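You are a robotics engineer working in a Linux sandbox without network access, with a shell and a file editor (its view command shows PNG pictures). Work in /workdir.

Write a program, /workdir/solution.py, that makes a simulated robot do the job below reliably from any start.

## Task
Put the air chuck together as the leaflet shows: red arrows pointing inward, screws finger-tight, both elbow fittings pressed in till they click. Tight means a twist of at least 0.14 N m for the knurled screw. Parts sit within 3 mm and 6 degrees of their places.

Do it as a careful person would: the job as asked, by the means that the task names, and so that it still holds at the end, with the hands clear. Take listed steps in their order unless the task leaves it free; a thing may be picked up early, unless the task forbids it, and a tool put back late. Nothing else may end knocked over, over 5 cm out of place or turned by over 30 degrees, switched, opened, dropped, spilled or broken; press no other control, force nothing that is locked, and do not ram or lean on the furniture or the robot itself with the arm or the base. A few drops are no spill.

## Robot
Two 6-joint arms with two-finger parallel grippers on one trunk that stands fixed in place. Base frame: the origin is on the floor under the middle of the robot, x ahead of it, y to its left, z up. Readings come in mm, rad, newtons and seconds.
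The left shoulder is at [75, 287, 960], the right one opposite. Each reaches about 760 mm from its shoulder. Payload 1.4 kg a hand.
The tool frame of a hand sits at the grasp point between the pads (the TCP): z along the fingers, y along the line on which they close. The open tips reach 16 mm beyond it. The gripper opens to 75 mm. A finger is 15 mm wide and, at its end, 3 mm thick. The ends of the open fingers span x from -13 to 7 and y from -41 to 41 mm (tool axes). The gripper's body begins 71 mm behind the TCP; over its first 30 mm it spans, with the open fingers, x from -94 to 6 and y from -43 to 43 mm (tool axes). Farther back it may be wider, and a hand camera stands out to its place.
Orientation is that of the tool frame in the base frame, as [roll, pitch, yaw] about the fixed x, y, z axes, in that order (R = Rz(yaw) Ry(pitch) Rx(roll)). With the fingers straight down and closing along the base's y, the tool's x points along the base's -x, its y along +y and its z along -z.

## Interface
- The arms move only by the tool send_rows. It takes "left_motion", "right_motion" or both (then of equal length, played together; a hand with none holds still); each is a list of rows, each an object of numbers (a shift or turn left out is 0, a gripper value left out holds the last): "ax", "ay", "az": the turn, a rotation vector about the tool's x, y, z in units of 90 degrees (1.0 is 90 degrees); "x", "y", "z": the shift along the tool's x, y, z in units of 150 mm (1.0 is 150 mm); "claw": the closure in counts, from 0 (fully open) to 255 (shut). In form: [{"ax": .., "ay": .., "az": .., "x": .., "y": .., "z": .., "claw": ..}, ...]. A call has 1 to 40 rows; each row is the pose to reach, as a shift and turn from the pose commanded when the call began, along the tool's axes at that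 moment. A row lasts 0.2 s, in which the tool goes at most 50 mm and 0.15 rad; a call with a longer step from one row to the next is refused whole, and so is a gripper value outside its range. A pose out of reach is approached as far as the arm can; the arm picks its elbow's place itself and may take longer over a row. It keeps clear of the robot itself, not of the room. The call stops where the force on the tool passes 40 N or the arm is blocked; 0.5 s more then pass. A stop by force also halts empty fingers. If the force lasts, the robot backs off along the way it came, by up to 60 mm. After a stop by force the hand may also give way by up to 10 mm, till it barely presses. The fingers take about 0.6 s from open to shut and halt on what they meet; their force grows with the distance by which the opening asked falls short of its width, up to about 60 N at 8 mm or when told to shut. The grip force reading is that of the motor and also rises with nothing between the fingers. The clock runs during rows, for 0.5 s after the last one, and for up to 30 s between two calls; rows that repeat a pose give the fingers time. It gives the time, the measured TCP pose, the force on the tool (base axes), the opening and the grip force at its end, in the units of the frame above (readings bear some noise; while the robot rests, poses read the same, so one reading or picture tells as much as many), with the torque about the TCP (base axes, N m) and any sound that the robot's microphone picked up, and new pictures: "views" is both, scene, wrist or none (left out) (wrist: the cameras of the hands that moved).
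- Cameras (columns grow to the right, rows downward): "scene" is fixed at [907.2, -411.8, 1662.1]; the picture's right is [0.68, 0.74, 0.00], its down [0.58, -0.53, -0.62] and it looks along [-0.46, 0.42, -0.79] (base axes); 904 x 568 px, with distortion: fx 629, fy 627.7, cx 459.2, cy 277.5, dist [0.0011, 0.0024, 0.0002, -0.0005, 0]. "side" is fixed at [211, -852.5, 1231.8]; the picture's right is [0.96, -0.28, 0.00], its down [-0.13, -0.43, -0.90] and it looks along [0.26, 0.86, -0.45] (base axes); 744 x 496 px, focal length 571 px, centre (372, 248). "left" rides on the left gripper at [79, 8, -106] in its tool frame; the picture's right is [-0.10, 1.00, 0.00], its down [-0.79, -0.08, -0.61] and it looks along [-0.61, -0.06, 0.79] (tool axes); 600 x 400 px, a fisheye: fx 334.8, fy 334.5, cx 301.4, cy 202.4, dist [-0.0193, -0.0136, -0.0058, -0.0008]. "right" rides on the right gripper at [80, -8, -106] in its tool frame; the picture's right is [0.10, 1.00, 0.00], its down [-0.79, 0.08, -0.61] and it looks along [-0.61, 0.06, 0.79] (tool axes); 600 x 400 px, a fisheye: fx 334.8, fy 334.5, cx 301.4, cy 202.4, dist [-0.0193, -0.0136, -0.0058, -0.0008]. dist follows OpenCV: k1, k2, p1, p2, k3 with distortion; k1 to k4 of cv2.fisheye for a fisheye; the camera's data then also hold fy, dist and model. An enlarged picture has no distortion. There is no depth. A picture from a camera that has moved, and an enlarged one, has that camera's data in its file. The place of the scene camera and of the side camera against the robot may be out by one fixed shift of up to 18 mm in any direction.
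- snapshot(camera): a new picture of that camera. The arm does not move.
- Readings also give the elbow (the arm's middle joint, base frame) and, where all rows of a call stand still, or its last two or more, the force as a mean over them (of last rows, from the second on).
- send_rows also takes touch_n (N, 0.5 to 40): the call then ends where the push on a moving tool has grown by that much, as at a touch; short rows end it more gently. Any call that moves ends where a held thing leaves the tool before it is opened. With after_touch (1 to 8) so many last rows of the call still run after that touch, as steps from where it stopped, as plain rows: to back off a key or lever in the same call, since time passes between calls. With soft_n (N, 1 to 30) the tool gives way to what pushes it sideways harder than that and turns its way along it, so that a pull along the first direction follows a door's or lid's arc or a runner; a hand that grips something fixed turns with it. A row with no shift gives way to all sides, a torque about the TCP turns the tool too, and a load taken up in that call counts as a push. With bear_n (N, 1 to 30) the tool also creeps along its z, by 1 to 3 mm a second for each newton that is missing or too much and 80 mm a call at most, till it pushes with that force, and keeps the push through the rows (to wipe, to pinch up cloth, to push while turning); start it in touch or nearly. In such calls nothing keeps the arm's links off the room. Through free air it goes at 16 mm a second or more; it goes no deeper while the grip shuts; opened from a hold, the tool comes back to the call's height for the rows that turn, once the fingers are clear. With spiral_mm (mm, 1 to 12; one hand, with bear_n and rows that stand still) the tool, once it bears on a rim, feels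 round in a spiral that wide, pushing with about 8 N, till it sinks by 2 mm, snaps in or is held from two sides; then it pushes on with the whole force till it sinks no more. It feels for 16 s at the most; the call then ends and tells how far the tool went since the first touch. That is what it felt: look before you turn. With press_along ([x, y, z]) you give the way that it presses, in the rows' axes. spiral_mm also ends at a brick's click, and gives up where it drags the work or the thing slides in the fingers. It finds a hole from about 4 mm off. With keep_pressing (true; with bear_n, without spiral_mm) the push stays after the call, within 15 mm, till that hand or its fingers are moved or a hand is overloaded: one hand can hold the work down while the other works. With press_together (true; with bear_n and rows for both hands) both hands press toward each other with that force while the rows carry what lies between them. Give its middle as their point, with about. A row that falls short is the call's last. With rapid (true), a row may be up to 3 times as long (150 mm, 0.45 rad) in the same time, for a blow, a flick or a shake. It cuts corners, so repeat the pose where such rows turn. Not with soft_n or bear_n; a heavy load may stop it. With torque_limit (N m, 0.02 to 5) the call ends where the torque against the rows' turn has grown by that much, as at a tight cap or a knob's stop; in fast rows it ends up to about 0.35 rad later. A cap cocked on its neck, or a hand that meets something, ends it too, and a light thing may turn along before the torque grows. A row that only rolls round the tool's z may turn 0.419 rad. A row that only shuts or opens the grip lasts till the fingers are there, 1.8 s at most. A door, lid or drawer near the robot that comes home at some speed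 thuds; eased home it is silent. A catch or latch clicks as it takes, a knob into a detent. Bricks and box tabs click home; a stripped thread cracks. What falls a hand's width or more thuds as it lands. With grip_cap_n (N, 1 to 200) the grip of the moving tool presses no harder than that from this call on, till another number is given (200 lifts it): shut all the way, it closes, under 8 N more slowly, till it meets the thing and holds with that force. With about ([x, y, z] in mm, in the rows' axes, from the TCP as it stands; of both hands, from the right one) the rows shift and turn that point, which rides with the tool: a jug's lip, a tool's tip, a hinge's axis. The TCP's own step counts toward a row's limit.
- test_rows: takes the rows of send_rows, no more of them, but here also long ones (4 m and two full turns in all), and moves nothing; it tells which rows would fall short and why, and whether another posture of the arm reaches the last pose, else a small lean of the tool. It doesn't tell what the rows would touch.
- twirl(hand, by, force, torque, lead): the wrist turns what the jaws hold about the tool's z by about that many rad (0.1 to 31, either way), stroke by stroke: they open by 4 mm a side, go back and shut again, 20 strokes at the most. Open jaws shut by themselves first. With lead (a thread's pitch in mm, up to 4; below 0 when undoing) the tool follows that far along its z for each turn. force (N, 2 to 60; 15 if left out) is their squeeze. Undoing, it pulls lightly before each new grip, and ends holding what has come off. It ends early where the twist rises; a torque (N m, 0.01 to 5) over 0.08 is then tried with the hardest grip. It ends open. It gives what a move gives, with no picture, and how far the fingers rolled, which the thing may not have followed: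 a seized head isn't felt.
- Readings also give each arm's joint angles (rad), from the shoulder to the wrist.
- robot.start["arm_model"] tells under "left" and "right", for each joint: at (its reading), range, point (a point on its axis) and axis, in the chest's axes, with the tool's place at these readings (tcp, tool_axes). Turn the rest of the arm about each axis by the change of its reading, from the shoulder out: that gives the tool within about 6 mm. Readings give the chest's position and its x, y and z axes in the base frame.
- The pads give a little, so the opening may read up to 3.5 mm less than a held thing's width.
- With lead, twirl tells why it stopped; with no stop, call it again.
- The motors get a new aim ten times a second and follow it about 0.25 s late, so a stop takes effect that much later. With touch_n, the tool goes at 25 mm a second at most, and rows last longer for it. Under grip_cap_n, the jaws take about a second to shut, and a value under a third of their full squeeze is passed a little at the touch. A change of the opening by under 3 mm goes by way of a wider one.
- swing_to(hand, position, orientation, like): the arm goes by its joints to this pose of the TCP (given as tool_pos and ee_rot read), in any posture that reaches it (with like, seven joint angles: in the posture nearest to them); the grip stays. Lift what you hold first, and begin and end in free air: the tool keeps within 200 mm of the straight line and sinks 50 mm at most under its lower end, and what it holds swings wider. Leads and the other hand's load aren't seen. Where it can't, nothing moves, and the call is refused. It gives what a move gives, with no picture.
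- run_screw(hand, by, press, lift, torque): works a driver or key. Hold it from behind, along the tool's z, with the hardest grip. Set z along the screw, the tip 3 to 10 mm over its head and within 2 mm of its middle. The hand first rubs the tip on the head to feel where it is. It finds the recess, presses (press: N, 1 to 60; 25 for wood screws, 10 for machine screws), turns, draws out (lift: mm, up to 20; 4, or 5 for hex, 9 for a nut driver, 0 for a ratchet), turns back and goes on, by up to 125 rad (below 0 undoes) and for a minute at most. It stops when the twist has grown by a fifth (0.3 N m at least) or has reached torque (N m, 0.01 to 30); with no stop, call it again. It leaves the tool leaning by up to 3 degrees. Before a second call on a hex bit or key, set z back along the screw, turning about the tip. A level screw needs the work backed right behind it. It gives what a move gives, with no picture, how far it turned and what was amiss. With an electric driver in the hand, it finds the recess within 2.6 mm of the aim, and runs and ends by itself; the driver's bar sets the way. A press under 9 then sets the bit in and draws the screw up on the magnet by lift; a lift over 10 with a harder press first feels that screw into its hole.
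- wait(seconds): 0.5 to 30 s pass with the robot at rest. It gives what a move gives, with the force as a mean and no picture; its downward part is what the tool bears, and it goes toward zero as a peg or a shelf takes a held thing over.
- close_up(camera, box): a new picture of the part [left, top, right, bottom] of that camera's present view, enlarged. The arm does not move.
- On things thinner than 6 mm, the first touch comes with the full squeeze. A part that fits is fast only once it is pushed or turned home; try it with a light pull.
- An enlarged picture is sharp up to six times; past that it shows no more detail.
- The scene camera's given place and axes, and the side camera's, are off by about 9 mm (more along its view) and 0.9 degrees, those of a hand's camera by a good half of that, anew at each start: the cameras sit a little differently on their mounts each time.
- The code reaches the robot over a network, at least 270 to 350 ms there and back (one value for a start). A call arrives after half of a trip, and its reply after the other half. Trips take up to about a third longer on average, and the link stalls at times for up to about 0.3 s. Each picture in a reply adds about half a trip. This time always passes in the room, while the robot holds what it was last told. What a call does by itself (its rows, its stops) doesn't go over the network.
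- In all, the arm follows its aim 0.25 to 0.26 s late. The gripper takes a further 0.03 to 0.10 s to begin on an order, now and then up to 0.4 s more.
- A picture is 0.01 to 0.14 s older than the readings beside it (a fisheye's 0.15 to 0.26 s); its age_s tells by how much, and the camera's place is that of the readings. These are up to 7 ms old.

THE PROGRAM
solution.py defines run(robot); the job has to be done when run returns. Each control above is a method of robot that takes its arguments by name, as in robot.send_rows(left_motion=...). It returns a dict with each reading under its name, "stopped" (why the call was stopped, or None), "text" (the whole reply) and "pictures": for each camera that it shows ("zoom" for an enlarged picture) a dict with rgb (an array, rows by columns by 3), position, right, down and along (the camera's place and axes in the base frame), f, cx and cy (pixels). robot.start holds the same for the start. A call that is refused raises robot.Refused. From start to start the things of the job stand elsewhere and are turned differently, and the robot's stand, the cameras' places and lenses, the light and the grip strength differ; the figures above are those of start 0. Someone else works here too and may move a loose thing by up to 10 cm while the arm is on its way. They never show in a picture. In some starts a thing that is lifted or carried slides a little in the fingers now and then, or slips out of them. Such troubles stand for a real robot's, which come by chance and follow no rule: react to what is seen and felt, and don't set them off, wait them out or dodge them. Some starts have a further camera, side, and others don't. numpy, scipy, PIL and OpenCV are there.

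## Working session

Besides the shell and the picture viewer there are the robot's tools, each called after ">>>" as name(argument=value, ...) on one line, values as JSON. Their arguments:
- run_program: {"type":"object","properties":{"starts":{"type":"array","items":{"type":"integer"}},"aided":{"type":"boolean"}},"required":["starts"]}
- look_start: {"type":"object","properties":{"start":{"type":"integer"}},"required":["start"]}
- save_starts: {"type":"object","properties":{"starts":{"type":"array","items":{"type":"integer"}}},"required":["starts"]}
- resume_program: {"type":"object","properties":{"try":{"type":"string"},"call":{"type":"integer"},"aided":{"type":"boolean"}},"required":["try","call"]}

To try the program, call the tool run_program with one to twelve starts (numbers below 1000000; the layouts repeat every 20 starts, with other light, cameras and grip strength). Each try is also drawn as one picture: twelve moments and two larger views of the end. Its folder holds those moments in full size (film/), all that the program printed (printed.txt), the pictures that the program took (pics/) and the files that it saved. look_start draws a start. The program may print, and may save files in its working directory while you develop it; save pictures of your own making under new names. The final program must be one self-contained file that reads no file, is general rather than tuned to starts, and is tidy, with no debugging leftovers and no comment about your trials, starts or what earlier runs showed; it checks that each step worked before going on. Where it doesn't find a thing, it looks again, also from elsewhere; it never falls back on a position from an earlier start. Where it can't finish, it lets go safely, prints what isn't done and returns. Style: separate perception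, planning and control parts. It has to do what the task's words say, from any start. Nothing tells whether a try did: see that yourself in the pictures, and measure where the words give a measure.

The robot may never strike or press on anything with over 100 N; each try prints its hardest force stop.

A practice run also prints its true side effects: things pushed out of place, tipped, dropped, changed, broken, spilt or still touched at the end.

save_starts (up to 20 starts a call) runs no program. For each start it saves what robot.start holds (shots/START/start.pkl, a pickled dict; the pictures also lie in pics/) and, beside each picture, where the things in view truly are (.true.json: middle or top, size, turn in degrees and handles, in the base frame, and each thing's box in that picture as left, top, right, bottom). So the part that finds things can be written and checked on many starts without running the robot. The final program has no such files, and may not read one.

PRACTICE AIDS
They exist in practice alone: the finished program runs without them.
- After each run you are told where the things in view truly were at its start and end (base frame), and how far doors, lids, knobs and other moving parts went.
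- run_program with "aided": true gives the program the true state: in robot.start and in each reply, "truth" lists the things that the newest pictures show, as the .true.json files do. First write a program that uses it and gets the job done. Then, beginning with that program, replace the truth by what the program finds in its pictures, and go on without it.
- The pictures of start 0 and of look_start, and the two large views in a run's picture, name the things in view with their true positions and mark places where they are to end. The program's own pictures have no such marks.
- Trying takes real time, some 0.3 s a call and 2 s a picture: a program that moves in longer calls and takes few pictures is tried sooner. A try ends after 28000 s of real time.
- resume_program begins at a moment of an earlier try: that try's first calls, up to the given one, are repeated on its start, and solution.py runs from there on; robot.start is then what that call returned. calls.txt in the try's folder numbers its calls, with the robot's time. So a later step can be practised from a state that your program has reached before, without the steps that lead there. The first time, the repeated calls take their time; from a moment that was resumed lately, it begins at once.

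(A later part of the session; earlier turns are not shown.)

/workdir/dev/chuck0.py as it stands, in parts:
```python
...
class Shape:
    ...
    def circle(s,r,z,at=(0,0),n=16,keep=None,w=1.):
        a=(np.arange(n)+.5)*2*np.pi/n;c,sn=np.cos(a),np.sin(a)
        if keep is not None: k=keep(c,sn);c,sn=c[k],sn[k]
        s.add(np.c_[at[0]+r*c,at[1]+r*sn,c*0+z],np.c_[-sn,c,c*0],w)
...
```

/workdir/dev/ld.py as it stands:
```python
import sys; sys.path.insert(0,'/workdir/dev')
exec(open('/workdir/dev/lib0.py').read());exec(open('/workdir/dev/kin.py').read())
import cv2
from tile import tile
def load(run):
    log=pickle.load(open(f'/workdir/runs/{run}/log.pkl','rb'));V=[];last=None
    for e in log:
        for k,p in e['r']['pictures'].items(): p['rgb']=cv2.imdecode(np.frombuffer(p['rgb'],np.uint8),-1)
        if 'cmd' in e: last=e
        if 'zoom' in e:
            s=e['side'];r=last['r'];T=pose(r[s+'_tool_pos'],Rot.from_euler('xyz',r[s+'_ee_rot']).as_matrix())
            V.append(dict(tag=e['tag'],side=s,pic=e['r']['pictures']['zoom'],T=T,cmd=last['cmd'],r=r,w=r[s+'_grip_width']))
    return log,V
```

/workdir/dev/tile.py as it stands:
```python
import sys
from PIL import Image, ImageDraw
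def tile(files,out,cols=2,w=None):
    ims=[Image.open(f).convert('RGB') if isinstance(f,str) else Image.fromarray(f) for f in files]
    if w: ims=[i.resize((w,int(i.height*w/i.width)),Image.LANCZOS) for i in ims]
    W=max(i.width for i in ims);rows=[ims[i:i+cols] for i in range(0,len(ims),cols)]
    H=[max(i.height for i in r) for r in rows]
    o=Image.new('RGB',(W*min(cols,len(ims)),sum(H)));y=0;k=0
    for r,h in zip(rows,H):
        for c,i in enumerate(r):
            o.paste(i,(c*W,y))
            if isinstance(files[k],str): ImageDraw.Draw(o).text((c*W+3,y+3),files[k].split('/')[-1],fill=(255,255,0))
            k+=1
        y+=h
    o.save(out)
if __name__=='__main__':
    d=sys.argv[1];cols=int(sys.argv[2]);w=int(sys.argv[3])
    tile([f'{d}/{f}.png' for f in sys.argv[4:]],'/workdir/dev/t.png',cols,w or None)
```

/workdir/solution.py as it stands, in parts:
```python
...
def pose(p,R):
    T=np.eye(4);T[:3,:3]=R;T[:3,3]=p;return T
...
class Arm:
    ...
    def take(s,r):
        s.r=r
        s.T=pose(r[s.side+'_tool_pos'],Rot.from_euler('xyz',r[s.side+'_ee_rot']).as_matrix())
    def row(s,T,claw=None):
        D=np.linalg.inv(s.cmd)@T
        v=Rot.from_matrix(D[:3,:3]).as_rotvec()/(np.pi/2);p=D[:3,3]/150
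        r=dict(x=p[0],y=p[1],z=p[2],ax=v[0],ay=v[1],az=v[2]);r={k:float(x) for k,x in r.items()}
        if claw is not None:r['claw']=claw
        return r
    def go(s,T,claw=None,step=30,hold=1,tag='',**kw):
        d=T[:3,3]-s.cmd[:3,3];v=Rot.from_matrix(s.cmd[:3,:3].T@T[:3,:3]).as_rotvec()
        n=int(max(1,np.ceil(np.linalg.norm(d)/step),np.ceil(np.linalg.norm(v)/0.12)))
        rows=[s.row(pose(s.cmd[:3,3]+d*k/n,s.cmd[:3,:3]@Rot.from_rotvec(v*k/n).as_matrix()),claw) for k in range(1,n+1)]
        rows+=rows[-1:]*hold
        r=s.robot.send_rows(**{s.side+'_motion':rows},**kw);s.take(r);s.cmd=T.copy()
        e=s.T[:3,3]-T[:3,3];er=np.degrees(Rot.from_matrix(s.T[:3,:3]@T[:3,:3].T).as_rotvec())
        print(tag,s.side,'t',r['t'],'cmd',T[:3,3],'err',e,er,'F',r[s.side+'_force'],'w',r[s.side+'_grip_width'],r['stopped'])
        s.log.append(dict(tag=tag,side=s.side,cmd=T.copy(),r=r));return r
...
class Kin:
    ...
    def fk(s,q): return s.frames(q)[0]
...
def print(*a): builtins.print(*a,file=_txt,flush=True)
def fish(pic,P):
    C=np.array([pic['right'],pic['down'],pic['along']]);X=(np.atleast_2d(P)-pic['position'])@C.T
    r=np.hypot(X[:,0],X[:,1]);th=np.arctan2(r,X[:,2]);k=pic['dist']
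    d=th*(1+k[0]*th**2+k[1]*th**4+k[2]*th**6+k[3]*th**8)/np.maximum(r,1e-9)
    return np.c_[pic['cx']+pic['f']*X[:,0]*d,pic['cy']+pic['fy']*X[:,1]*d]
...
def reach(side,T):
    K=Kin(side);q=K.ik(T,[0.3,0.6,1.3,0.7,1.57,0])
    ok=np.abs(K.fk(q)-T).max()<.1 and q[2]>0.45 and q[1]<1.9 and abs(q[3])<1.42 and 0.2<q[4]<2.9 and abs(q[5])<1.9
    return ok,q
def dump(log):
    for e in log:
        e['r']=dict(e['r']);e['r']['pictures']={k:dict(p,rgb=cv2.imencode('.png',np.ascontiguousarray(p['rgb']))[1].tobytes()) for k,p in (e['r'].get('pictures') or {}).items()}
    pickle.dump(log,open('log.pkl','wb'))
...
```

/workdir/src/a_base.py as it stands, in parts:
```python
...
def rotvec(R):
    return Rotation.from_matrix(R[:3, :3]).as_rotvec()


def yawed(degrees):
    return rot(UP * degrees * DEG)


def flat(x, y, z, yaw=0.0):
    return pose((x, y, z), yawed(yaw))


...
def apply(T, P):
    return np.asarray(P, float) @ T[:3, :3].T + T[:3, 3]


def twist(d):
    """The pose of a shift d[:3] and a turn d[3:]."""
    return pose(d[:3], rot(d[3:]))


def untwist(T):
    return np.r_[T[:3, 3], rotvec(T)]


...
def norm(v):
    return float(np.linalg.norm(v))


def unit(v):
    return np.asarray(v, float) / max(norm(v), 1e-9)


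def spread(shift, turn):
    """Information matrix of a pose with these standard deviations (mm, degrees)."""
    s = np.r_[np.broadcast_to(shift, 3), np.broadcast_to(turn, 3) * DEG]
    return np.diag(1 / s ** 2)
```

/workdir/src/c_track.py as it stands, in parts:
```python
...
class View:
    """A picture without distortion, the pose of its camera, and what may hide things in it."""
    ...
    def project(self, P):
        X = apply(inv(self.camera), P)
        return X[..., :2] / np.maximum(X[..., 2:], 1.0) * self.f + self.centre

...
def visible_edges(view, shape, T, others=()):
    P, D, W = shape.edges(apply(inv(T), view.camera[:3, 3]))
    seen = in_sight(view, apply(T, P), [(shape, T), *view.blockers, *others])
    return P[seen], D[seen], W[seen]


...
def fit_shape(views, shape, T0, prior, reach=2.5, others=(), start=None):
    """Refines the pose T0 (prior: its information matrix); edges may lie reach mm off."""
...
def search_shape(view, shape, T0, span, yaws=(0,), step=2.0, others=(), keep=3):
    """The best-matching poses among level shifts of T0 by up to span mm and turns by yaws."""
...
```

```bash
cd /workdir
cat > src/b_arm.py <<'E'

# ======================================================================================
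# The robot's own geometry, and its calibration from pictures of the chuck body
# ======================================================================================

UPPER_ARM, FOREARM, FOREARM_BEND, WRIST_LINK = 264.0, np.hypot(60, 245), np.arctan2(60, 245), 74.0
WRIST_IN_TOOL = np.array([-44.0, 0.0, -166.3])
JOINT_LOW = np.array([-2.5, -1.4, 0.42, -1.50, 0.15, -2.02])
JOINT_HIGH = np.array([2.5, 2.0, 2.90, 1.50, 2.98, 2.02])


def tool_turn(heading, tilt):
    """Fingers down, leaning by tilt so that they point toward heading; they close on the level."""
    return yawed(heading) @ rot([0, -tilt * DEG, 0]) @ np.diag([-1.0, 1.0, -1.0])


def heading_of(T):
    return np.arctan2(-T[0, 1], T[1, 1]) / DEG


class Linkage:
    """Nominal kinematics of one arm."""

    def __init__(self, side):
        g = self.sign = 1.0 if side == 'left' else -1.0
        self.points = np.array([[60, 0, 920], [80, 0, 960], [80, 0, 1224], [20, 0, 1469], [20, 0, 1543],
                                [20, 0, 1543]]) + [0, 300 * g, 0]
        self.axes = np.array([[0, 0, -g], [0, 1, 0], [0, 1, 0], [0, 1, 0], [-g, 0, 0], [0, 1, 0]])
        R = np.array([[1, 0, 0], [0, 0, -g], [0, g, 0]])
        self.tool = pose(self.points[5] - R @ WRIST_IN_TOOL, R)

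    def frames(self, q):
        """The tool's pose, and a point and the axis of each joint."""
        R, p, points, axes = np.eye(3), np.zeros(3), [], []
        for point, axis, angle in zip(self.points, self.axes, q):
            points.append(R @ point + p)
            axes.append(R @ axis)
            R = R @ rot(axis * angle)
            p = points[-1] - R @ point
        return pose(p, R) @ self.tool, np.array(points), np.array(axes)

    def forward(self, q):
        return self.frames(q)[0]

    def jacobian(self, q, at):
        _, points, axes = self.frames(q)
        return np.vstack([np.cross(axes, at - points).T, axes.T])

    def inverse(self, T):
        """Joint angles for a tool pose; the arm comes out straight if the pose is too far."""
        g, x, z = self.sign, T[:3, 0], T[:3, 2]
        wrist = apply(T, WRIST_IN_TOOL) - self.points[0] * [1, 1, 0]
        azimuth = np.arctan2(wrist[1], wrist[0])
        out, across = yawed(azimuth / DEG)[:, :2].T
        pitch = np.arctan2(z @ out, z[2]) % (2 * np.pi)
        r = wrist @ out - 20 - WRIST_LINK * np.sin(pitch)
        h = wrist[2] - 960 - WRIST_LINK * np.cos(pitch)
        bend = np.arccos(np.clip((r * r + h * h - UPPER_ARM ** 2 - FOREARM ** 2) / (2 * UPPER_ARM * FOREARM), -1, 1))
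        shoulder = np.arctan2(r, h) - np.arctan2(FOREARM * np.sin(bend), UPPER_ARM + FOREARM * np.cos(bend))
        elbow = bend + FOREARM_BEND
        m = out * np.cos(pitch) - UP * np.sin(pitch)
        return np.array([-g * azimuth, shoulder, elbow, pitch - shoulder - elbow,
                         np.arccos(np.clip(-g * z @ across, -1, 1)), np.arctan2(-g * x @ np.cross(z, m), x @ m)])

    def weight_torques(self, q):
        """Rough torques (N m) of the arm's own weight."""
        T, P, A = self.frames(q)
        centres = np.array([(P[1] + P[2]) / 2, (P[2] + P[3]) / 2, (P[3] + P[4]) / 2, P[4], apply(T, [-44, 0, -90])])
        masses = np.triu(np.tile([1.2, 1.0, 0.5, 0.4, 0.7], (6, 1)), -1)
        levers = masses @ centres - masses.sum(1, keepdims=True) * P
        return np.sum(A * np.cross(levers, -9.81e-3 * UP), axis=1)


def joint_room(q):
    """How far the nearest joint is from its limit (rad); below zero is out of reach."""
    return float(np.min(np.minimum(q - JOINT_LOW, JOINT_HIGH - q)))


class ArmModel:
    """Where the tool and the camera truly are, given what the motors read.

    The unknowns are, per joint, an offset, a sag under weight and a play, and the camera's seat.
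    """

    USUAL = np.r_[np.zeros(6), [0, 0.5, 1, 7, 7, 3], [3.5, 1.2, 1, 1, 2, 1], np.zeros(6)] * np.repeat([1e-3, 1], [18, 6])
    SCATTER = np.r_[np.full(6, 0.04), np.array([1, 1, 2, 3, 3, 3, 1.5, 1, 1, 1.5, 1.5, 1.5]) * 1e-3, [3] * 3, [0.008] * 3]

    def __init__(self, side, mount):
        self.linkage = Linkage(side)
        self.nominal_mount = mount
        self.values = self.USUAL.copy()

    @property
    def mount(self):
        return self.nominal_mount @ twist(self.values[18:])

    def effects(self, q, strain):
        return np.array([np.ones(6), self.linkage.weight_torques(q), -np.tanh(strain / 0.005)])

    def true_joints(self, q, strain):
        return q + np.sum(self.effects(q, strain) * self.values[:18].reshape(3, 6), axis=0)

    def tool(self, q, strain=np.zeros(6)):
        return self.linkage.forward(self.true_joints(q, strain))

    def joints(self, T, strain=np.zeros(6)):
        """The readings at which the tool truly has the pose T."""
        q = true = self.linkage.inverse(T)
        for _ in range(2):
            q = q + true - self.true_joints(q, strain)
        return q


def screws_of(points, axes):
    """Twists about the origin of turns about these lines, as columns."""
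    return np.vstack([np.cross(points, axes).T, axes.T])


class Calibration:
    """Least-squares fit of both arms' models and of the chuck body's place to all sightings of it."""

    def __init__(self, models, place):
        self.models, self.sightings = models, []
        self.guess = np.r_[place, 0.0]
        self.place = self.guess.copy()

    @property
    def body(self):
        return flat(*self.place[:3], self.place[3] / DEG)

    def add(self, side, q, strain, camera_in_body, info):
        self.sightings.append((side, q, strain, camera_in_body, np.linalg.inv(info + spread(30, 10))))
        for _ in range(4 if len(self.sightings) < 12 else 1):
            self.improve()

    def improve(self):
        sides = list(self.models)
        scatter = np.r_[ArmModel.SCATTER, ArmModel.SCATTER, 60, 60, 2, 0.2]
        off = np.concatenate([self.models[s].values - ArmModel.USUAL for s in sides] + [self.place - self.guess])
        H, pull, to_body = np.diag(scatter ** -2.0), -off / scatter ** 2, inv(self.body)
        for side, q, strain, seen, covariance in self.sightings:
            model, first = self.models[side], 24 * sides.index(side)
            T, P, A = model.linkage.frames(model.true_joints(q, strain))
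            camera = to_body @ T @ model.mount
            joints = screws_of(apply(to_body, P), A @ to_body[:3, :3].T)
            J = np.zeros((6, 52))
            J[:, first:first + 18] = np.tile(joints, 3) * model.effects(q, strain).ravel()
            J[:3, first + 18:first + 21] = camera[:3, :3]
            J[:, first + 21:first + 24] = screws_of(camera[:3, 3], camera[:3, :3].T)
            J[:3, 48:51], J[5, 51] = -to_body[:3, :3], -1
            error = untwist(seen @ inv(camera))
            W = np.linalg.inv(4 * covariance + 1e-6 * joints @ joints.T + np.linalg.inv(spread(0.2, 0.05)))
            W = W / (1 + error @ W @ error / 40) if len(self.sightings) > 10 else W
            H += J.T @ W @ J
            pull += J.T @ W @ error
        step = np.linalg.solve(H, pull)
        for k, side in enumerate(sides):
            self.models[side].values += step[24 * k:24 * k + 24]
        self.place += step[48:]
E
cat > dev/S.py <<'E'
"""loads all src parts into this namespace, plus drawing helpers"""
import sys,glob,pickle,time,json,os
sys.path.insert(0,'/workdir/dev')
for _f in sorted(glob.glob('/workdir/src/*.py')): exec(compile(open(_f).read(),_f,'exec'))
from tile import tile
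np.set_printoptions(precision=2,suppress=True,linewidth=200)
def bright(rgb,g=.7): return np.clip((rgb/255.)**g*255,0,255).astype('u1')
def draw(view,items,s=1,others=(),size=10):
    im=cv2.resize(bright(view.rgb),None,fx=s,fy=s,interpolation=cv2.INTER_CUBIC)
    for it,col in zip(items,[(0,255,0),(255,0,255),(0,255,255),(255,255,0)]*9):
        shape,T=it
        P,D,W=visible_edges(view,shape,T,[i for i in items if i is not it]+list(others))
        for u in view.project(apply(T,P)):
            u=(u+.5)*s-.5;cv2.circle(im,(int(u[0]*16),int(u[1]*16)),size,col,-1,cv2.LINE_AA,4)
    return im
E
python - <<'E'
import sys; sys.path.insert(0,'dev')
from S import *
import ld
for side in('left','right'):
    L=Linkage(side);K=ld.Kin(side)
    for _ in range(3):
        q=np.random.uniform([-.8,.3,.5,0,1,-1.8],[.8,1.3,1.6,1.4,2,1.8]);T=L.forward(q)
        print(np.abs(T-K.fk(q)).max(),np.abs(L.inverse(T)-q).max())
O=pickle.load(open('dev/obs.pkl','rb'));print(O[0].keys())
for run in sorted({o['run'] for o in O}):
    obs=[o for o in O if o['run']==run]
    M={s:ArmModel(s,[inv(o['T'])@o['cam'] for o in obs if o['side']==s][0]) for s in('left','right')}
    C=Calibration(M,[560,0,800]);t=time.time();E=[]
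    for o in obs:
        m=M[o['side']];q=m.linkage.inverse(o['T']);e=m.linkage.inverse(o['cmd'])-q;Z=inv(o['fit'])@o['cam']
        T=m.tool(q,e);Tm=C.body@Z@inv(m.mount);E.append([norm(Tm[:3,3]-T[:3,3]),norm(rotvec(Tm@inv(T)))/DEG])
        C.add(o['side'],q,e,Z,spread(.1,.05))
    print(run,time.time()-t,C.place);print(np.array(E).T.round(1))
    for s in M: print(M[s].values*np.r_[[1e3]*18,1,1,1,1e3,1e3,1e3])
E
python - <<'E'
import pickle;print(pickle.load(open('/workdir/dev/chuckd.pkl','rb')))
E
cat dev/t5.py
```

```text
2.2737367544323206e-13 7.771561172376096e-16
2.2737367544323206e-13 1.7763568394002505e-15
2.2737367544323206e-13 1.3322676295501878e-15
1.1368683772161603e-13 7.771561172376096e-16
4.547473508864641e-13 3.3306690738754696e-15
4.547473508864641e-13 2.7755575615628914e-16
dict_keys(['run', 'side', 'T', 'cmd', 'cam', 'fit', 'info', 'share', 'q', 'F', 'M'])
005_start0 1.1257259845733643 [560.18   3.8  799.52   0.01]
[[12.4  4.7  6.5  4.5  0.8  1.7  1.5  1.7  2.9  0.9  2.7  0.8  3.   0.8  1.2  7.9  2.3  1.5  3.   1.   2.1  0.8  1.4  0.3  1.5  1.9  1.6  0.3  0.7  0.5]
 [ 6.2  1.   0.9  0.7  0.3  0.2  0.2  0.2  0.2  0.2  0.2  0.2  0.4  0.1  0.2  1.7  0.6  0.2  0.4  0.2  0.4  0.2  0.2  0.1  0.3  0.3  0.3  0.1  0.2  0.1]]
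[ -1.19  32.33 -24.24  46.67  26.54 -91.22   0.    -0.57   0.23   5.76   7.88   3.     3.77   0.89  -0.04   0.4    2.29   0.56   0.01  -7.07  -0.78   7.01   1.97   5.91]
[ 15.9    2.3   -1.38   2.11  26.97 -22.     0.     0.42   0.73   7.93   7.33   3.     3.     1.37   0.4    0.6    0.25   1.6   -0.15  -1.68  -4.26  -6.01   8.5    5.82]
005_start20 1.3093228340148926 [559.88   4.12 799.46   0.01]
[[ 7.7 10.5  2.8  2.1  0.6  0.8  1.5  1.8  2.9  0.9  2.1  1.   2.5  0.4  1.5  5.6  2.   1.   1.8  1.   1.3  1.   0.5  0.4  1.5  1.5  1.7  0.3  0.8  0.6]
 [ 6.5  0.9  0.2  0.3  0.2  0.2  0.1  0.2  0.3  0.2  0.1  0.2  0.2  0.2  0.2  1.9  0.5  0.2  0.3  0.3  0.4  0.1  0.2  0.1  0.3  0.2  0.3  0.1  0.2  0.1]]
[ -1.53  30.33 -27.73  48.93  24.97 -97.45   0.    -0.4    0.63   5.8    8.13   3.     4.31   1.24   0.13   0.9    2.32   0.5    1.16  -1.34   4.29   7.    -1.57   2.49]
[ 16.59   1.63  -0.19   4.01  27.16 -21.26   0.     0.48   0.42   7.38   7.24   3.     3.47   1.03   0.23   0.8    1.1    1.79   1.01  -1.81   1.19   3.7    2.8   -0.01]
005_start40 1.3710365295410156 [559.02   5.16 799.94   0.01]
[[ 6.5 12.1  9.7  6.7  1.2  1.5  2.9  1.5  2.6  1.1  4.1  0.7  1.4  0.4  0.9  8.   4.6  1.6  3.8  1.2  2.8  0.7  0.5  0.2  2.   1.2  1.5  0.5  0.7  0.8]
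 [ 6.3  1.1  0.8  0.6  0.2  0.2  0.1  0.4  0.2  0.1  0.2  0.2  0.3  0.2  0.2  1.4  0.5  0.2  0.6  0.2  0.5  0.2  0.2  0.1  0.3  0.2  0.3  0.2  0.2  0.1]]
[ -2.79  22.2  -24.47  48.14  24.04 -98.81   0.    -0.23   1.08   6.78   7.27   3.     3.74   1.12   0.01   0.3    2.01   0.26   1.21   1.51   5.62  -1.13  -0.3    3.54]
[ 18.89   2.96  -0.51   2.09  26.78 -18.59   0.     0.39   0.82   6.72   6.83   3.     3.26   1.33   0.6    0.7    0.51   1.74  -2.57  -3.45   5.4    4.02   3.38   4.47]
{'rb': 49.886, 'cb': 1.039, 'rto': 70.53, 'ct': 1.058, 'zs': -6.202, 'rso': 76.013, 'cs': 0.589, 'zf': -44.369, 'h': 42.43, 'rh': 5.018, 'ch': 0.815, 'dx': 63.981, 'dr': 2.932, 'dz': 7.974, 'dc': 1.19, 'nw': 8.216, 'ne': 67.892, 'nz': -12.207, 'pr': 27.989, 'prr': 8.252, 'pc': 0.974, 'px0': -134.572, 'px1': 98.262, 'py': 103.613, 'pz': -51.736, 'mx0': -130.06, 'mx1': -76.463, 'my': 45.061, 'mz': -30.104, 'ox': -105.907, 'oy': 25.008, 'orr': 4.266, 'oc': 0.728, 'bx0': -119.015, 'bx1': 86.125, 'by': 88.161, 'bz': -48.078, 'br': 6.261}
from parfit import *
class C2(Chuck):
    def __init__(s,d):
        d=dict(d);d.update(rbc=d['rb']+d['cb'],rt=d['rto']-d['ct'],rs=d['rso']-d['cs'],rhc=d['rh']+d['ch'],prc=d['prr']+d['pc'],orc=d['orr']+d['oc'],dt=d['dr']-d['dc'])
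        Chuck.__init__(s,d)
V,Ts=pickle.load(open('dev/chuckviews.pkl','rb'));S=C2(pickle.load(open('dev/chuckd.pkl','rb')));out=[]
for v,T in zip(V,Ts):
    w=mkview(v);e=w.camera[:3,3];T=pose(e+(T[:3,3]-e)*.9838,T[:3,:3])
    f=max([fit_shape(w,S,shifted(T,[0,0,z]),spread(5,2),r) for z,r in((0,1.5),(.5,.6),(1,.6))],key=lambda f:f.share)
    out.append(dict(run=v['run'],side=v['side'],T=v['T'],cmd=v['cmd'],cam=w.camera,fit=f.T,info=f.info,share=f.share,q=q6(v['r'],v['side']),F=v['r'][v['side']+'_force'],M=v['r'][v['side']+'_torque']))
pickle.dump(out,open('dev/obs.pkl','wb'))
```

```bash
cd /workdir && cat > src/d_shapes.py <<'E'

# ======================================================================================
# Perception: the parts as the leaflet draws them
# ======================================================================================


class Shape:
    """Edges that show in a picture, and the solid that hides what lies behind it."""

    def __init__(self, middle, radius):
        self.middle, self.radius = np.array(middle, float), radius
        self.curves, self.columns = [], []

    def add(self, P, D, weight):
        self.curves.append((P, np.broadcast_to(D, P.shape), np.full(len(P), weight)))

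    def circle(self, r, z, at=(0, 0), n=16, keep=None, weight=1.0):
        a = (np.arange(n) + 0.5) * 2 * np.pi / n
        P = np.c_[at[0] + r * np.cos(a), at[1] + r * np.sin(a), np.full(n, z)]
        kept = slice(None) if keep is None else keep(P[:, 0], P[:, 1])
        self.add(P[kept], np.c_[-np.sin(a), np.cos(a), np.zeros(n)][kept], weight)

    def line(self, a, b, n=6, weight=1.0):
        a, b = np.array(a, float), np.array(b, float)
        self.add(np.linspace(a, b, n + 2)[1:-1], unit(b - a), weight)

    def outline(self, corners, gap=2.0, weight=1.0):
        for a, b in zip(corners, np.roll(corners, -1, axis=0)):
            self.line(a, b, max(int(norm(b - a) / gap), 1), weight)

    def column(self, r, low, high, at=(0, 0), n=4):
        """An upright cylinder, whose two edges depend on where it is seen from."""
        self.columns.append((r, low, high, np.array(at, float), n))

    def edges(self, eye):
        curves = list(self.curves)
        for r, low, high, at, n in self.columns:
            way = eye[:2] - at
            toward, aside = np.arctan2(way[1], way[0]), np.arccos(min(r / max(norm(way), 1e-6), 1))
            for a in (toward - aside, toward + aside):
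                foot = at + r * np.array([np.cos(a), np.sin(a)])
                P = np.c_[np.tile(foot, (n, 1)), np.linspace(low, high, n + 2)[1:-1]]
                curves.append((P, np.tile(UP, (n, 1)), np.ones(n)))
        return [np.concatenate(c) for c in zip(*curves)]


SKIN = 0.25


def rectangle(x0, x1, y0, y1, z):
    return np.array([[x0, y0, z], [x1, y0, z], [x1, y1, z], [x0, y1, z]], float)


class Body(Shape):
    """The fixed chuck body. Origin: the middle of its top face; x points away from the manifold."""

    SCREW_HOLES = [(x, y) for x in (42.43, -42.43) for y in (42.43, -42.43)]
    POCKETS = [28 * np.array([np.cos(a * DEG), np.sin(a * DEG)]) for a in (0, 120, 240)]
    PORTS = [(-106.0, 25.0), (-106.0, -25.0)]
    FLOOR, NOTCH, STEP, MANIFOLD, PLATE = -44.2, -12.0, -6.0, -30.0, -52.0

    def __init__(self):
        super().__init__((-20, 0, -25), 165)
        for r, z in ((49.9, -1), (50.9, 0)):
            self.circle(r, z, n=90, keep=lambda x, y: np.abs(x) > 10)
        for r, z in ((69.5, 0), (70.5, -1), (75.4, -6.1), (76, -6.7)):
            self.circle(r, z, n=110)
        self.column(76, self.PLATE, -7, n=10)
        for at in self.SCREW_HOLES:
            self.circle(5.8, 0, at)
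            self.circle(5, -0.8, at)
        for at in self.POCKETS:
            self.circle(9.25, self.FLOOR, at, 20)
            self.circle(8.25, self.FLOOR - 1, at, 20)
        for at in self.PORTS:
            self.circle(5, self.MANIFOLD, at)
            self.circle(4.25, self.MANIFOLD - 0.75, at)
        for a in (1, -1):
            self.column(3, 0, 6.8, (64 * a, 0))
            self.circle(1.8, 8, (64 * a, 0), 8)
            for z in (0, self.NOTCH):
                self.line((-8.25, 68 * a, z), (8.25, 68 * a, z))
            for x in (8.25, -8.25):
                for z in (0, self.NOTCH):
                    self.line((x, 52 * a, z), (x, 68 * a, z))
                for y in (49.2, 68):
                    self.line((x, y * a, -1), (x, y * a, self.NOTCH), 4)
            self.line((-126, 45 * a, -30.1), (-80, 45 * a, -30.1), 14)
            self.line((-126, 103.6 * a, -51.7), (90, 103.6 * a, -51.7), 30, 0.3)
        for x in (-130, -76.4):
            self.line((x, -41, -30.1), (x, 41, -30.1), 20)
        for x in (-134.6, 98.3):
            self.line((x, -95, -51.7), (x, 95, -51.7), 30, 0.3)

    def inside(self, x, y, z):
        r, ax, ay = np.hypot(x, y), np.abs(x), np.abs(y)
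        outer = np.where(z < -6.1 - SKIN, 76 - np.maximum(z + 6.7, 0), 70.5 - np.maximum(z + 1, 0))
        wall = (z < -SKIN) & (r < outer - SKIN) & ((r > 49.9 + SKIN + np.maximum(z + 1, 0)) | (z < self.FLOOR - 1.3))
        wall &= ~((ax < 8.25 + SKIN) & (ay < 68 + SKIN) & (z > self.NOTCH - SKIN))
        wall &= np.hypot(ax - 42.43, ay - 42.43) > 5 + SKIN + np.maximum(z + 0.8, 0)
        manifold = (x > -129) & (x < -77.5) & (ay < 44) & (z < self.MANIFOLD - SKIN)
        manifold &= np.hypot(x + 106, ay - 25) > 4.25 + SKIN + np.maximum(z - self.MANIFOLD + 1, 0)
        return wall | manifold | ((np.hypot(ax - 64, y) < 3 - SKIN) & (z < 6.8))


class Gripper(Shape):
    """A generous solid round a gripper at some opening, in its tool frame."""

    def __init__(self, width):
        super().__init__((-30, 0, -30), 130)
        self.width = width

    def inside(self, x, y, z):
        out, back = np.abs(y) - self.width / 2, 20 - z
        finger = (back > 0) & (z > -110) & (x < 10) & (x > -16 - 0.9 * back) & (out > -3) & (out < 7 + 0.4 * back)
        return finger | ((z < -66) & (z > -110) & (x < 10) & (x > -94) & (np.abs(y) < 60))
E
cat > src/f_hand.py <<'E'

# ======================================================================================
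# Control: one arm with its gripper and camera
# ======================================================================================


class Failure(Exception):
    """A step did not work."""


def claw_for(width):
    return float(np.clip(255 * (1 - width / 75), 0, 255))


def read_pose(reply, side):
    return pose(reply[side + '_tool_pos'], Rotation.from_euler('xyz', reply[side + '_ee_rot']).as_matrix())


def camera_pose(picture):
    axes = np.array([picture['right'], picture['down'], picture['along']]).T
    return pose(picture['position'], Rotation.from_matrix(axes).as_matrix())


class Hand:
    """Sends joint aims as rows, and makes up for the joints' friction."""

    def __init__(self, robot, side):
        self.robot, self.side = robot, side
        picture = robot.start['pictures'][side]
        self.lens = {k: picture[k] for k in ('f', 'fy', 'cx', 'cy', 'dist')}
        self.frame = np.array(picture['rgb'].shape[1::-1])
        self.model = ArmModel(side, inv(read_pose(robot.start, side)) @ camera_pose(picture))
        self.linkage = self.model.linkage
        self.take(robot.start)
        self.aim = self.q.copy()
        self.fix = np.eye(4)
        self.drag = np.array([5.0, 20, 10, 8, 11, 8]) * 1e-3
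        self.bias = np.zeros(6)
        self.other = None

    def take(self, reply):
        self.q = self.linkage.inverse(read_pose(reply, self.side))
        self.width = reply[self.side + '_grip_width']
        self.force = np.array(reply[self.side + '_force'])

    @property
    def strain(self):
        return self.aim - self.q

    @property
    def T(self):
        return self.fix @ self.model.tool(self.q, self.strain)

    @property
    def camera(self):
        return self.T @ self.model.mount

    def joints(self, T, strain=np.zeros(6)):
        return self.model.joints(inv(self.fix) @ T, strain)

    def play(self, aims, width=None, **options):
        """Runs joint aims, one a row. Returns the last reply; raises Failure where the arm stops short."""
        for first in range(0, len(aims), 40):
            base, rows = inv(self.linkage.forward(self.aim)), []
            for q in aims[first:first + 40]:
                step = untwist(base @ self.linkage.forward(q)) / np.repeat([150, np.pi / 2], 3)
                rows.append(dict(zip(('x', 'y', 'z', 'ax', 'ay', 'az'), map(float, step))))
                if width is not None:
                    rows[-1]['claw'] = claw_for(width)
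            reply = self.robot.send_rows(**{self.side + '_motion': rows}, **options)
            self.take(reply)
            self.other.take(reply)
            self.aim = np.array(q)
            if reply['stopped'] or 'out of reach' in reply:
                self.aim = self.q.copy()
                raise Failure(f'the {self.side} arm stopped short')
        return reply

    def steps(self, a, b, pace=1.0):
        """Rows from joints a to b, each within the share pace of the longest row."""
        n = 1
        while True:
            path = np.linspace(a, b, n + 1)
            poses = [self.linkage.forward(q) for q in path]
            size = max(max(norm(d[:3]) / 40, norm(d[3:]) / 0.12)
                       for d in (untwist(inv(A) @ B) for A, B in zip(poses, poses[1:]))) / pace
            if size <= 1:
                return list(path[1:])
            n = max(n + 1, int(n * size))
E
cat > dev/build.py <<'E'
import sys,glob
src=''.join(open(f).read() for f in sorted(glob.glob('/workdir/src/*.py')))
for f in sys.argv[1:]: src+='\n'+open(f).read()
open('/workdir/solution.py','w').write(src);compile(src,'solution.py','exec');print(len(src.splitlines()),'lines')
E
cat > dev/xa.py <<'E'
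import pickle,traceback
np.set_printoptions(precision=2,suppress=True,linewidth=200)
_f=open('log.txt','w');LOG=[]
def say(*a): print(*a,file=_f,flush=True)
BODY=Body()
def look_pose(h,target,dist,heading,elev,up=0):
    R=tool_turn(heading,52.3+up-elev);d=yawed(heading)@[np.cos(elev*DEG),0,-np.sin(elev*DEG)]
    return pose(target-dist*d-R@h.model.mount[:3,3],R)
def go(h,T,width=None,pace=1):
    q=h.joints(T) if T.ndim==2 else T
    assert joint_room(q)>0,q
    s=np.sign(q-h.q);h.play(h.steps(h.aim,q+s*h.drag,pace)+[q+s*h.drag],width);return q
def zoom(h,P,tag,m=8):
    X=apply(inv(h.camera),P);r=np.hypot(X[:,0],X[:,1]);th=np.arctan2(r,X[:,2]);k=h.lens['dist']
    d=th*(1+k[0]*th**2+k[1]*th**4+k[2]*th**6+k[3]*th**8)/r
    uv=np.c_[h.lens['cx']+h.lens['f']*X[:,0]*d,h.lens['cy']+h.lens['fy']*X[:,1]*d];lo=uv.min(0)-m;hi=uv.max(0)+m
    box=[int(max(lo[0],90)),int(max(lo[1],0)),int(min(hi[0],510)),int(min(hi[1],400))]
    p=h.robot.close_up(camera=h.side,box=box)['pictures']['zoom']
    LOG.append(dict(tag=tag,side=h.side,pic=dict(p,rgb=cv2.imencode('.png',np.ascontiguousarray(p['rgb']))[1].tobytes()),cam=h.camera,q=h.q,aim=h.aim,T=h.T,w=h.width,oT=h.other.T,ow=h.other.width,oq=h.other.q,oaim=h.other.aim))
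    return View(p,h.camera,[(Gripper(h.width),h.T)])
def ball(c,r,hs=(0,)):
    a=np.arange(12)*np.pi/6;return np.vstack([np.c_[c[0]+r*np.cos(a),c[1]+r*np.sin(a),np.full(12,c[2]+z)] for z in hs])
def sight(h,C,span,add=True,tag='body'):
    v=zoom(h,apply(C.body,ball((-10,0,0),85+span/2,(0,-35))),tag)
    c=search_shape(v,BODY,C.body,span,(-6,-2,2,6) if span>30 else (0,),4 if span>30 else 2) if span>4 else [C.body]
    f=max([fit_shape(v,BODY,T,spread(15,4),8 if span>30 else 4) for T in c],key=lambda f:f.share)
    Z=inv(f.T)@v.camera;T=C.body@Z@inv(h.model.mount)
    if add:
        say(tag,h.side,'share %.2f'%f.share,'err',T[:3,3]-h.T[:3,3],rotvec(T@inv(h.T))/DEG)
        if f.share>.5: C.add(h.side,h.q,h.strain,Z,f.info)
    LOG[-1].update(Z=Z,info=f.info,share=f.share)
    return T,f
def calibrate(robot):
    L,R=Hand(robot,'left'),Hand(robot,'right');L.other,R.other=R,L
    C=Calibration(dict(left=L.model,right=R.model),[560,0,800])
    for h in(L,R): go(h,pose((380,h.linkage.sign*230,980),tool_turn(0,10)))
    for h in(L,R):
        g=h.linkage.sign
        for i,(dist,hd,el,up) in enumerate([(280,-30,50,10),(240,-85,45,5),(230,10,45,0),(190,-30,28,0),(200,-50,62,20),(220,-70,30,10)]):
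            T=look_pose(h,C.body[:3,3],dist,hd*g,el,up)
            if joint_room(h.joints(T))<0.03: say('skip',i,h.joints(T));continue
            go(h,T);sight(h,C,60 if i==0 else 20)
        go(h,pose((400,g*200,940),tool_turn(-g*20,20)))
    return L,R,C
def run(robot):
    try: exp(robot)
    except Exception: say(traceback.format_exc());print(traceback.format_exc()[-600:])
    pickle.dump(LOG,open('log.pkl','wb'))
E
cat > dev/x1.py <<'E'
def exp(robot):
    L,R,C=calibrate(robot)
    say(C.place,L.model.values*1e3,R.model.values*1e3)
    # fingers from the own camera and from the other hand
    c=np.array([440,30,900.])
    for w in(75,50,25,0):
        go(L,pose((560,330,830),tool_turn(0,30)),w);L.play([L.aim]*3,w)
        zoom(L,apply(L.T,[[0,-45,20],[0,45,20],[7,0,-40],[-10,0,25]]),'own')
    go(L,pose((480,200,930),tool_turn(0,15)),20)
    go(R,look_pose(R,c+[0,0,25],220,85,30,15),75)
    for hd,t in((-90,10),(-50,10),(0,10),(45,10),(-90,50),(0,50)):
        T=pose(c,tool_turn(hd,t))
        if joint_room(L.joints(T))<0.03: say('skip',hd,t);continue
        go(L,T,20);zoom(R,apply(L.T,[[x,y,z] for x in(-60,10) for y in(-35,35) for z in(-70,18)]),'fing')
    go(R,pose((400,-220,940),tool_turn(20,20)))
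    # dead band against vision
    T0=pose(apply(C.body,(-10,0,50)),tool_turn(-30,30));q0=go(L,T0,75)
    L.play([q0+L.drag*a for a in np.linspace(2.5,0,14)*(-1)**np.arange(14)]);T,f=sight(L,C,8)
    for j in(0,1,4):
        Tb,qb=None,None
        for a in(0,.7,1.5,2.5,1.5,.7,0,-.7):
            L.play([q0+np.eye(6)[j]*L.drag*a]*2);T,f=sight(L,C,3,False,'dead');qt=L.linkage.inverse(T)
            if Tb is None: Tb,qb=qt,L.q
            say('joint',j,'aim %.1f'%(L.drag[j]*a*1e3),'read',(L.q-qb)*1e3,'seen',(qt-Tb)*1e3)
        L.play([q0+L.drag*a for a in np.linspace(2.5,0,14)*(-1)**np.arange(14)])
    # stiffness: hold the body's wall
    hd=-30;p=apply(C.body,yawed(hd)@[0,-63,-3]);R0=tool_turn(hd,30)
    go(L,pose(p+[0,0,40],R0),45);q0=go(L,pose(p,R0),45,.3);L.play([q0]*2);L.play([q0]*3,0)
    q0=L.q.copy();say('held',L.width)
    for j,amp in enumerate((.06,.08,.08,.12,.12,.1)):
        for a in(.5,1,0,-.5,-1,0):
            r=L.play(L.steps(L.aim,q0+np.eye(6)[j]*amp*a,.3)+[q0+np.eye(6)[j]*amp*a]*2)
            J=L.linkage.jacobian(L.q,L.linkage.forward(L.q)[:3,3]);tau=-J[:3].T@L.force*1e-3-J[3:].T@np.array(r['left_torque'])
            say('j',j,'dq',(L.q-q0)*1e3,'strain',L.strain*1e3,'tau',tau,'F',L.force)
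    L.play([q0]*3,45);go(L,pose(p+[0,0,60],R0),45,.5)
E
python dev/build.py dev/xa.py dev/x1.py
```

```text
727 lines
```

>>> run_program(starts=[0,1])

```text
start 0: the program ran to its end; ended at 73 s after 41 calls; force stops 0; side effects: none; picture: runs/007_start0/film.png
truly, at the start (base frame, mm): green spring middle [411.0, 381.0, 768.0], turned -90.0 degrees; green spring middle [411.0, 326.0, 768.0], turned -90.0 degrees; green spring middle [412.0, 271.0, 768.0], turned -90.0 degrees; bronze piston middle [619.0, 408.0, 748.0], turned -96.0 degrees; wedge slide middle [436.0, 212.0, 764.0], turned 4.0 degrees; wedge slide middle [437.0, 160.0, 764.0], turned -4.0 degrees; red seal ring middle [642.0, 214.0, 757.0], turned -100.0 degrees; chuck cover middle [595.0, -257.0, 759.0], turned -101.0 degrees; locating block middle [392.0, -203.0, 769.0], turned 3.0 degrees; locating block middle [392.0, -247.0, 769.0], turned -3.0 degrees; locating block middle [392.0, -291.0, 769.0], turned 3.0 degrees; locating block middle [392.0, -335.0, 770.0], turned -3.0 degrees; knurled screw middle [448.0, -218.0, 761.0], turned -90.0 degrees; knurled screw middle [448.0, -288.0, 761.0], turned -90.0 degrees; knurled screw middle [448.0, -358.0, 761.0], turned -90.0 degrees; knurled screw middle [447.0, -428.0, 761.0], turned -90.0 degrees
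truly, at the end (base frame, mm): green spring middle [411.0, 381.0, 768.0], turned -90.0 degrees; green spring middle [411.0, 326.0, 768.0], turned -90.0 degrees; green spring middle [412.0, 271.0, 768.0], turned -90.0 degrees; bronze piston middle [619.0, 408.0, 748.0], turned -96.0 degrees; wedge slide middle [436.0, 212.0, 764.0], turned 4.0 degrees; wedge slide middle [437.0, 160.0, 764.0], turned -4.0 degrees; red seal ring middle [642.0, 214.0, 757.0], turned -100.0 degrees; chuck cover middle [595.0, -257.0, 759.0], turned -101.0 degrees; locating block middle [392.0, -203.0, 769.0], turned 3.0 degrees; locating block middle [392.0, -247.0, 769.0], turned -3.0 degrees; locating block middle [392.0, -291.0, 769.0], turned 3.0 degrees; locating block middle [392.0, -335.0, 770.0], turned -3.0 degrees; knurled screw middle [448.0, -218.0, 761.0], turned -90.0 degrees; knurled screw middle [448.0, -288.0, 761.0], turned -90.0 degrees; knurled screw middle [448.0, -358.0, 761.0], turned -90.0 degrees; knurled screw middle [447.0, -428.0, 761.0], turned -90.0 degrees

         ~~~^^^^^^^
  File "solution.py", line 710, in exp
    L.play([q0+L.drag*a for a in np.linspace(2.5,0,14)*(-1)**np.arange(14)]);T,f=sight(L,C,8)
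    ~~~~~~^^^^^^^^^^^^^^^^^^^^^^^^^^^^^^^^^^^^^^^^^^^^^^^^^^^^^^^^^^^^^^^^^^
  File "solution.py", line 623, in play
    reply = self.robot.send_rows(**{self.side + '_motion': rows}, **options)
           ~~~~~~~~~~~~^^
Refused: row 2 steps farther than a row can; nothing moved

start 1: the program ran to its end; ended at 79 s after 41 calls; force stops 0; side effects: none; picture: runs/007_start1/film.png
truly, at the start (base frame, mm): green spring middle [385.0, 437.0, 768.0], turned -84.0 degrees; green spring middle [391.0, 383.0, 768.0], turned -84.0 degrees; green spring middle [397.0, 328.0, 768.0], turned -84.0 degrees; bronze piston middle [587.0, 424.0, 748.0], turned -84.0 degrees; wedge slide middle [427.0, 271.0, 764.0], turned 10.0 degrees; wedge slide middle [433.0, 219.0, 764.0], turned 2.0 degrees; red seal ring middle [633.0, 262.0, 757.0], turned -93.0 degrees; chuck cover middle [606.0, -246.0, 759.0], turned -91.0 degrees; locating block middle [388.0, -222.0, 769.0], turned 11.0 degrees; locating block middle [394.0, -266.0, 769.0], turned 5.0 degrees; locating block middle [400.0, -310.0, 769.0], turned 11.0 degrees; locating block middle [406.0, -353.0, 770.0], turned 5.0 degrees; knurled screw middle [446.0, -229.0, 761.0], turned -82.0 degrees; knurled screw middle [455.0, -299.0, 761.0], turned -82.0 degrees; knurled screw middle [465.0, -368.0, 761.0], turned -82.0 degrees; knurled screw middle [475.0, -437.0, 761.0], turned -82.0 degrees
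truly, at the end (base frame, mm): green spring middle [385.0, 437.0, 768.0], turned -84.0 degrees; green spring middle [391.0, 383.0, 768.0], turned -84.0 degrees; green spring middle [397.0, 328.0, 768.0], turned -84.0 degrees; bronze piston middle [587.0, 424.0, 748.0], turned -84.0 degrees; wedge slide middle [427.0, 271.0, 764.0], turned 10.0 degrees; wedge slide middle [433.0, 219.0, 764.0], turned 2.0 degrees; red seal ring middle [633.0, 262.0, 757.0], turned -93.0 degrees; chuck cover middle [606.0, -246.0, 759.0], turned -91.0 degrees; locating block middle [388.0, -222.0, 769.0], turned 11.0 degrees; locating block middle [394.0, -266.0, 769.0], turned 5.0 degrees; locating block middle [400.0, -310.0, 769.0], turned 11.0 degrees; locating block middle [406.0, -353.0, 770.0], turned 5.0 degrees; knurled screw middle [446.0, -229.0, 761.0], turned -82.0 degrees; knurled screw middle [455.0, -299.0, 761.0], turned -82.0 degrees; knurled screw middle [465.0, -368.0, 761.0], turned -82.0 degrees; knurled screw middle [475.0, -437.0, 761.0], turned -82.0 degrees

         ~~~^^^^^^^
  File "solution.py", line 710, in exp
    L.play([q0+L.drag*a for a in np.linspace(2.5,0,14)*(-1)**np.arange(14)]);T,f=sight(L,C,8)
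    ~~~~~~^^^^^^^^^^^^^^^^^^^^^^^^^^^^^^^^^^^^^^^^^^^^^^^^^^^^^^^^^^^^^^^^^^
  File "solution.py", line 623, in play
    reply = self.robot.send_rows(**{self.side + '_motion': rows}, **options)
           ~~~~~~~~~~~~^^
Refused: row 2 steps farther than a row can; nothing moved
```

```bash
cd /workdir && head -30 runs/007_start0/log.txt; head -16 runs/007_start1/log.txt; tail -3 runs/007_start0/calls.txt; cat >> dev/S.py <<'E'
def load(run,tag=None):
    L=pickle.load(open(f'/workdir/runs/{run}/log.pkl','rb'))
    L=[e for e in L if tag is None or e['tag'].startswith(tag)]
    for e in L:
        if 'pic' in e: e['pic']['rgb']=cv2.imdecode(np.frombuffer(e['pic']['rgb'],np.uint8),-1)
    return L
E
python - <<'E'
import sys; sys.path.insert(0,'/workdir/dev')
from S import *
L=load('007_start0')
tile([bright(e['pic']['rgb'],.55) for e in L if e['tag'] in('own','fing')],'dev/t.png',4,480)
E
```

```text
skip 0 [0.56 1.14 0.24 1.54 1.58 0.04]
skip 1 [ 0.46  1.25  0.24  1.54  1.39 -1.02]
skip 2 [0.61 1.28 0.24 1.52 1.66 0.78]
body left share 0.45 err [-5.47  6.95 -8.93] [4.22 0.89 1.95]
skip 4 [ 0.56  1.27  0.23  1.45  1.52 -0.3 ]
body left share 0.28 err [-6.2  13.83 -5.33] [ 0.6   0.04 -1.02]
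skip 0 [0.56 1.15 0.24 1.53 1.58 0.03]
skip 1 [ 0.46  1.25  0.24  1.53  1.39 -1.02]
skip 2 [0.61 1.29 0.24 1.52 1.66 0.78]
body right share 0.87 err [-4.81 -3.8   2.3 ] [-1.08 -0.81  1.35]
skip 4 [ 0.55  1.28  0.24  1.44  1.49 -0.3 ]
body right share 0.89 err [ 0.64 -0.41  0.12] [0.05 0.1  0.1 ]
[566.29  -0.04 799.93  -0.03] [0.  0.  0.  0.  0.  0.  0.  0.5 1.  7.  7.  3.  3.5 1.2 1.  1.  2.  1.  0.  0.  0.  0.  0.  0. ] [   1.87   -1.84   -3.72    4.51   20.99   -5.79    0.      0.5     0.94    7.02    6.9     3.      3.55    1.1     0.92    1.11    2.04    1.01  258.01 -117.82 -841.1    -0.68   -0.63   -1.05]
Traceback (most recent call last):
  File "solution.py", line 689, in run
    try: exp(robot)
         ~~~^^^^^^^
  File "solution.py", line 710, in exp
    L.play([q0+L.drag*a for a in np.linspace(2.5,0,14)*(-1)**np.arange(14)]);T,f=sight(L,C,8)
    ~~~~~~^^^^^^^^^^^^^^^^^^^^^^^^^^^^^^^^^^^^^^^^^^^^^^^^^^^^^^^^^^^^^^^^^^
  File "solution.py", line 623, in play
    reply = self.robot.send_rows(**{self.side + '_motion': rows}, **options)
Refused: row 2 steps farther than a row can; nothing moved

skip 0 [0.56 1.14 0.24 1.53 1.58 0.03]
skip 1 [ 0.46  1.25  0.24  1.53  1.39 -1.02]
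skip 2 [0.61 1.28 0.24 1.52 1.66 0.78]
body left share 0.58 err [ -5.61 -10.26   6.49] [ 1.12 -2.12 -0.33]
skip 4 [ 0.53  1.28  0.24  1.46  1.48 -0.32]
body left share 0.91 err [0.03 5.38 1.67] [-0.33 -1.62 -4.21]
skip 0 [0.55 1.15 0.24 1.52 1.58 0.02]
skip 1 [ 0.45  1.25  0.24  1.53  1.39 -1.03]
skip 2 [0.6  1.29 0.24 1.51 1.66 0.77]
body right share 0.87 err [13.73  2.95 -1.52] [-1.29 -1.54 -0.66]
skip 4 [ 0.55  1.26  0.24  1.46  1.48 -0.33]
body right share 0.87 err [-3.02  4.06  1.12] [-0.08 -0.07  0.08]
[568.79  -5.4  800.35  -0.01] [   11.52     9.21   -40.31   -21.82    20.43   -41.29     0.       0.67     0.41     7.25     3.88     3.       9.56     0.48     0.75     3.58     1.71    -0.31 -9382.8    361.86 -3741.19    20.18
   -18.18    -1.62] [    0.56    -0.62     1.15   -13.96    37.74     0.89     0.       0.64     1.03     6.93     6.88     3.       4.43     0.84     1.01     0.79     2.05     1.   -1337.17  1509.86  5200.38     0.45
    -0.55     0.95]
Traceback (most recent call last):
38 66.8 s close_up
39 70.2 s send_rows
40 72.4 s send_rows
```

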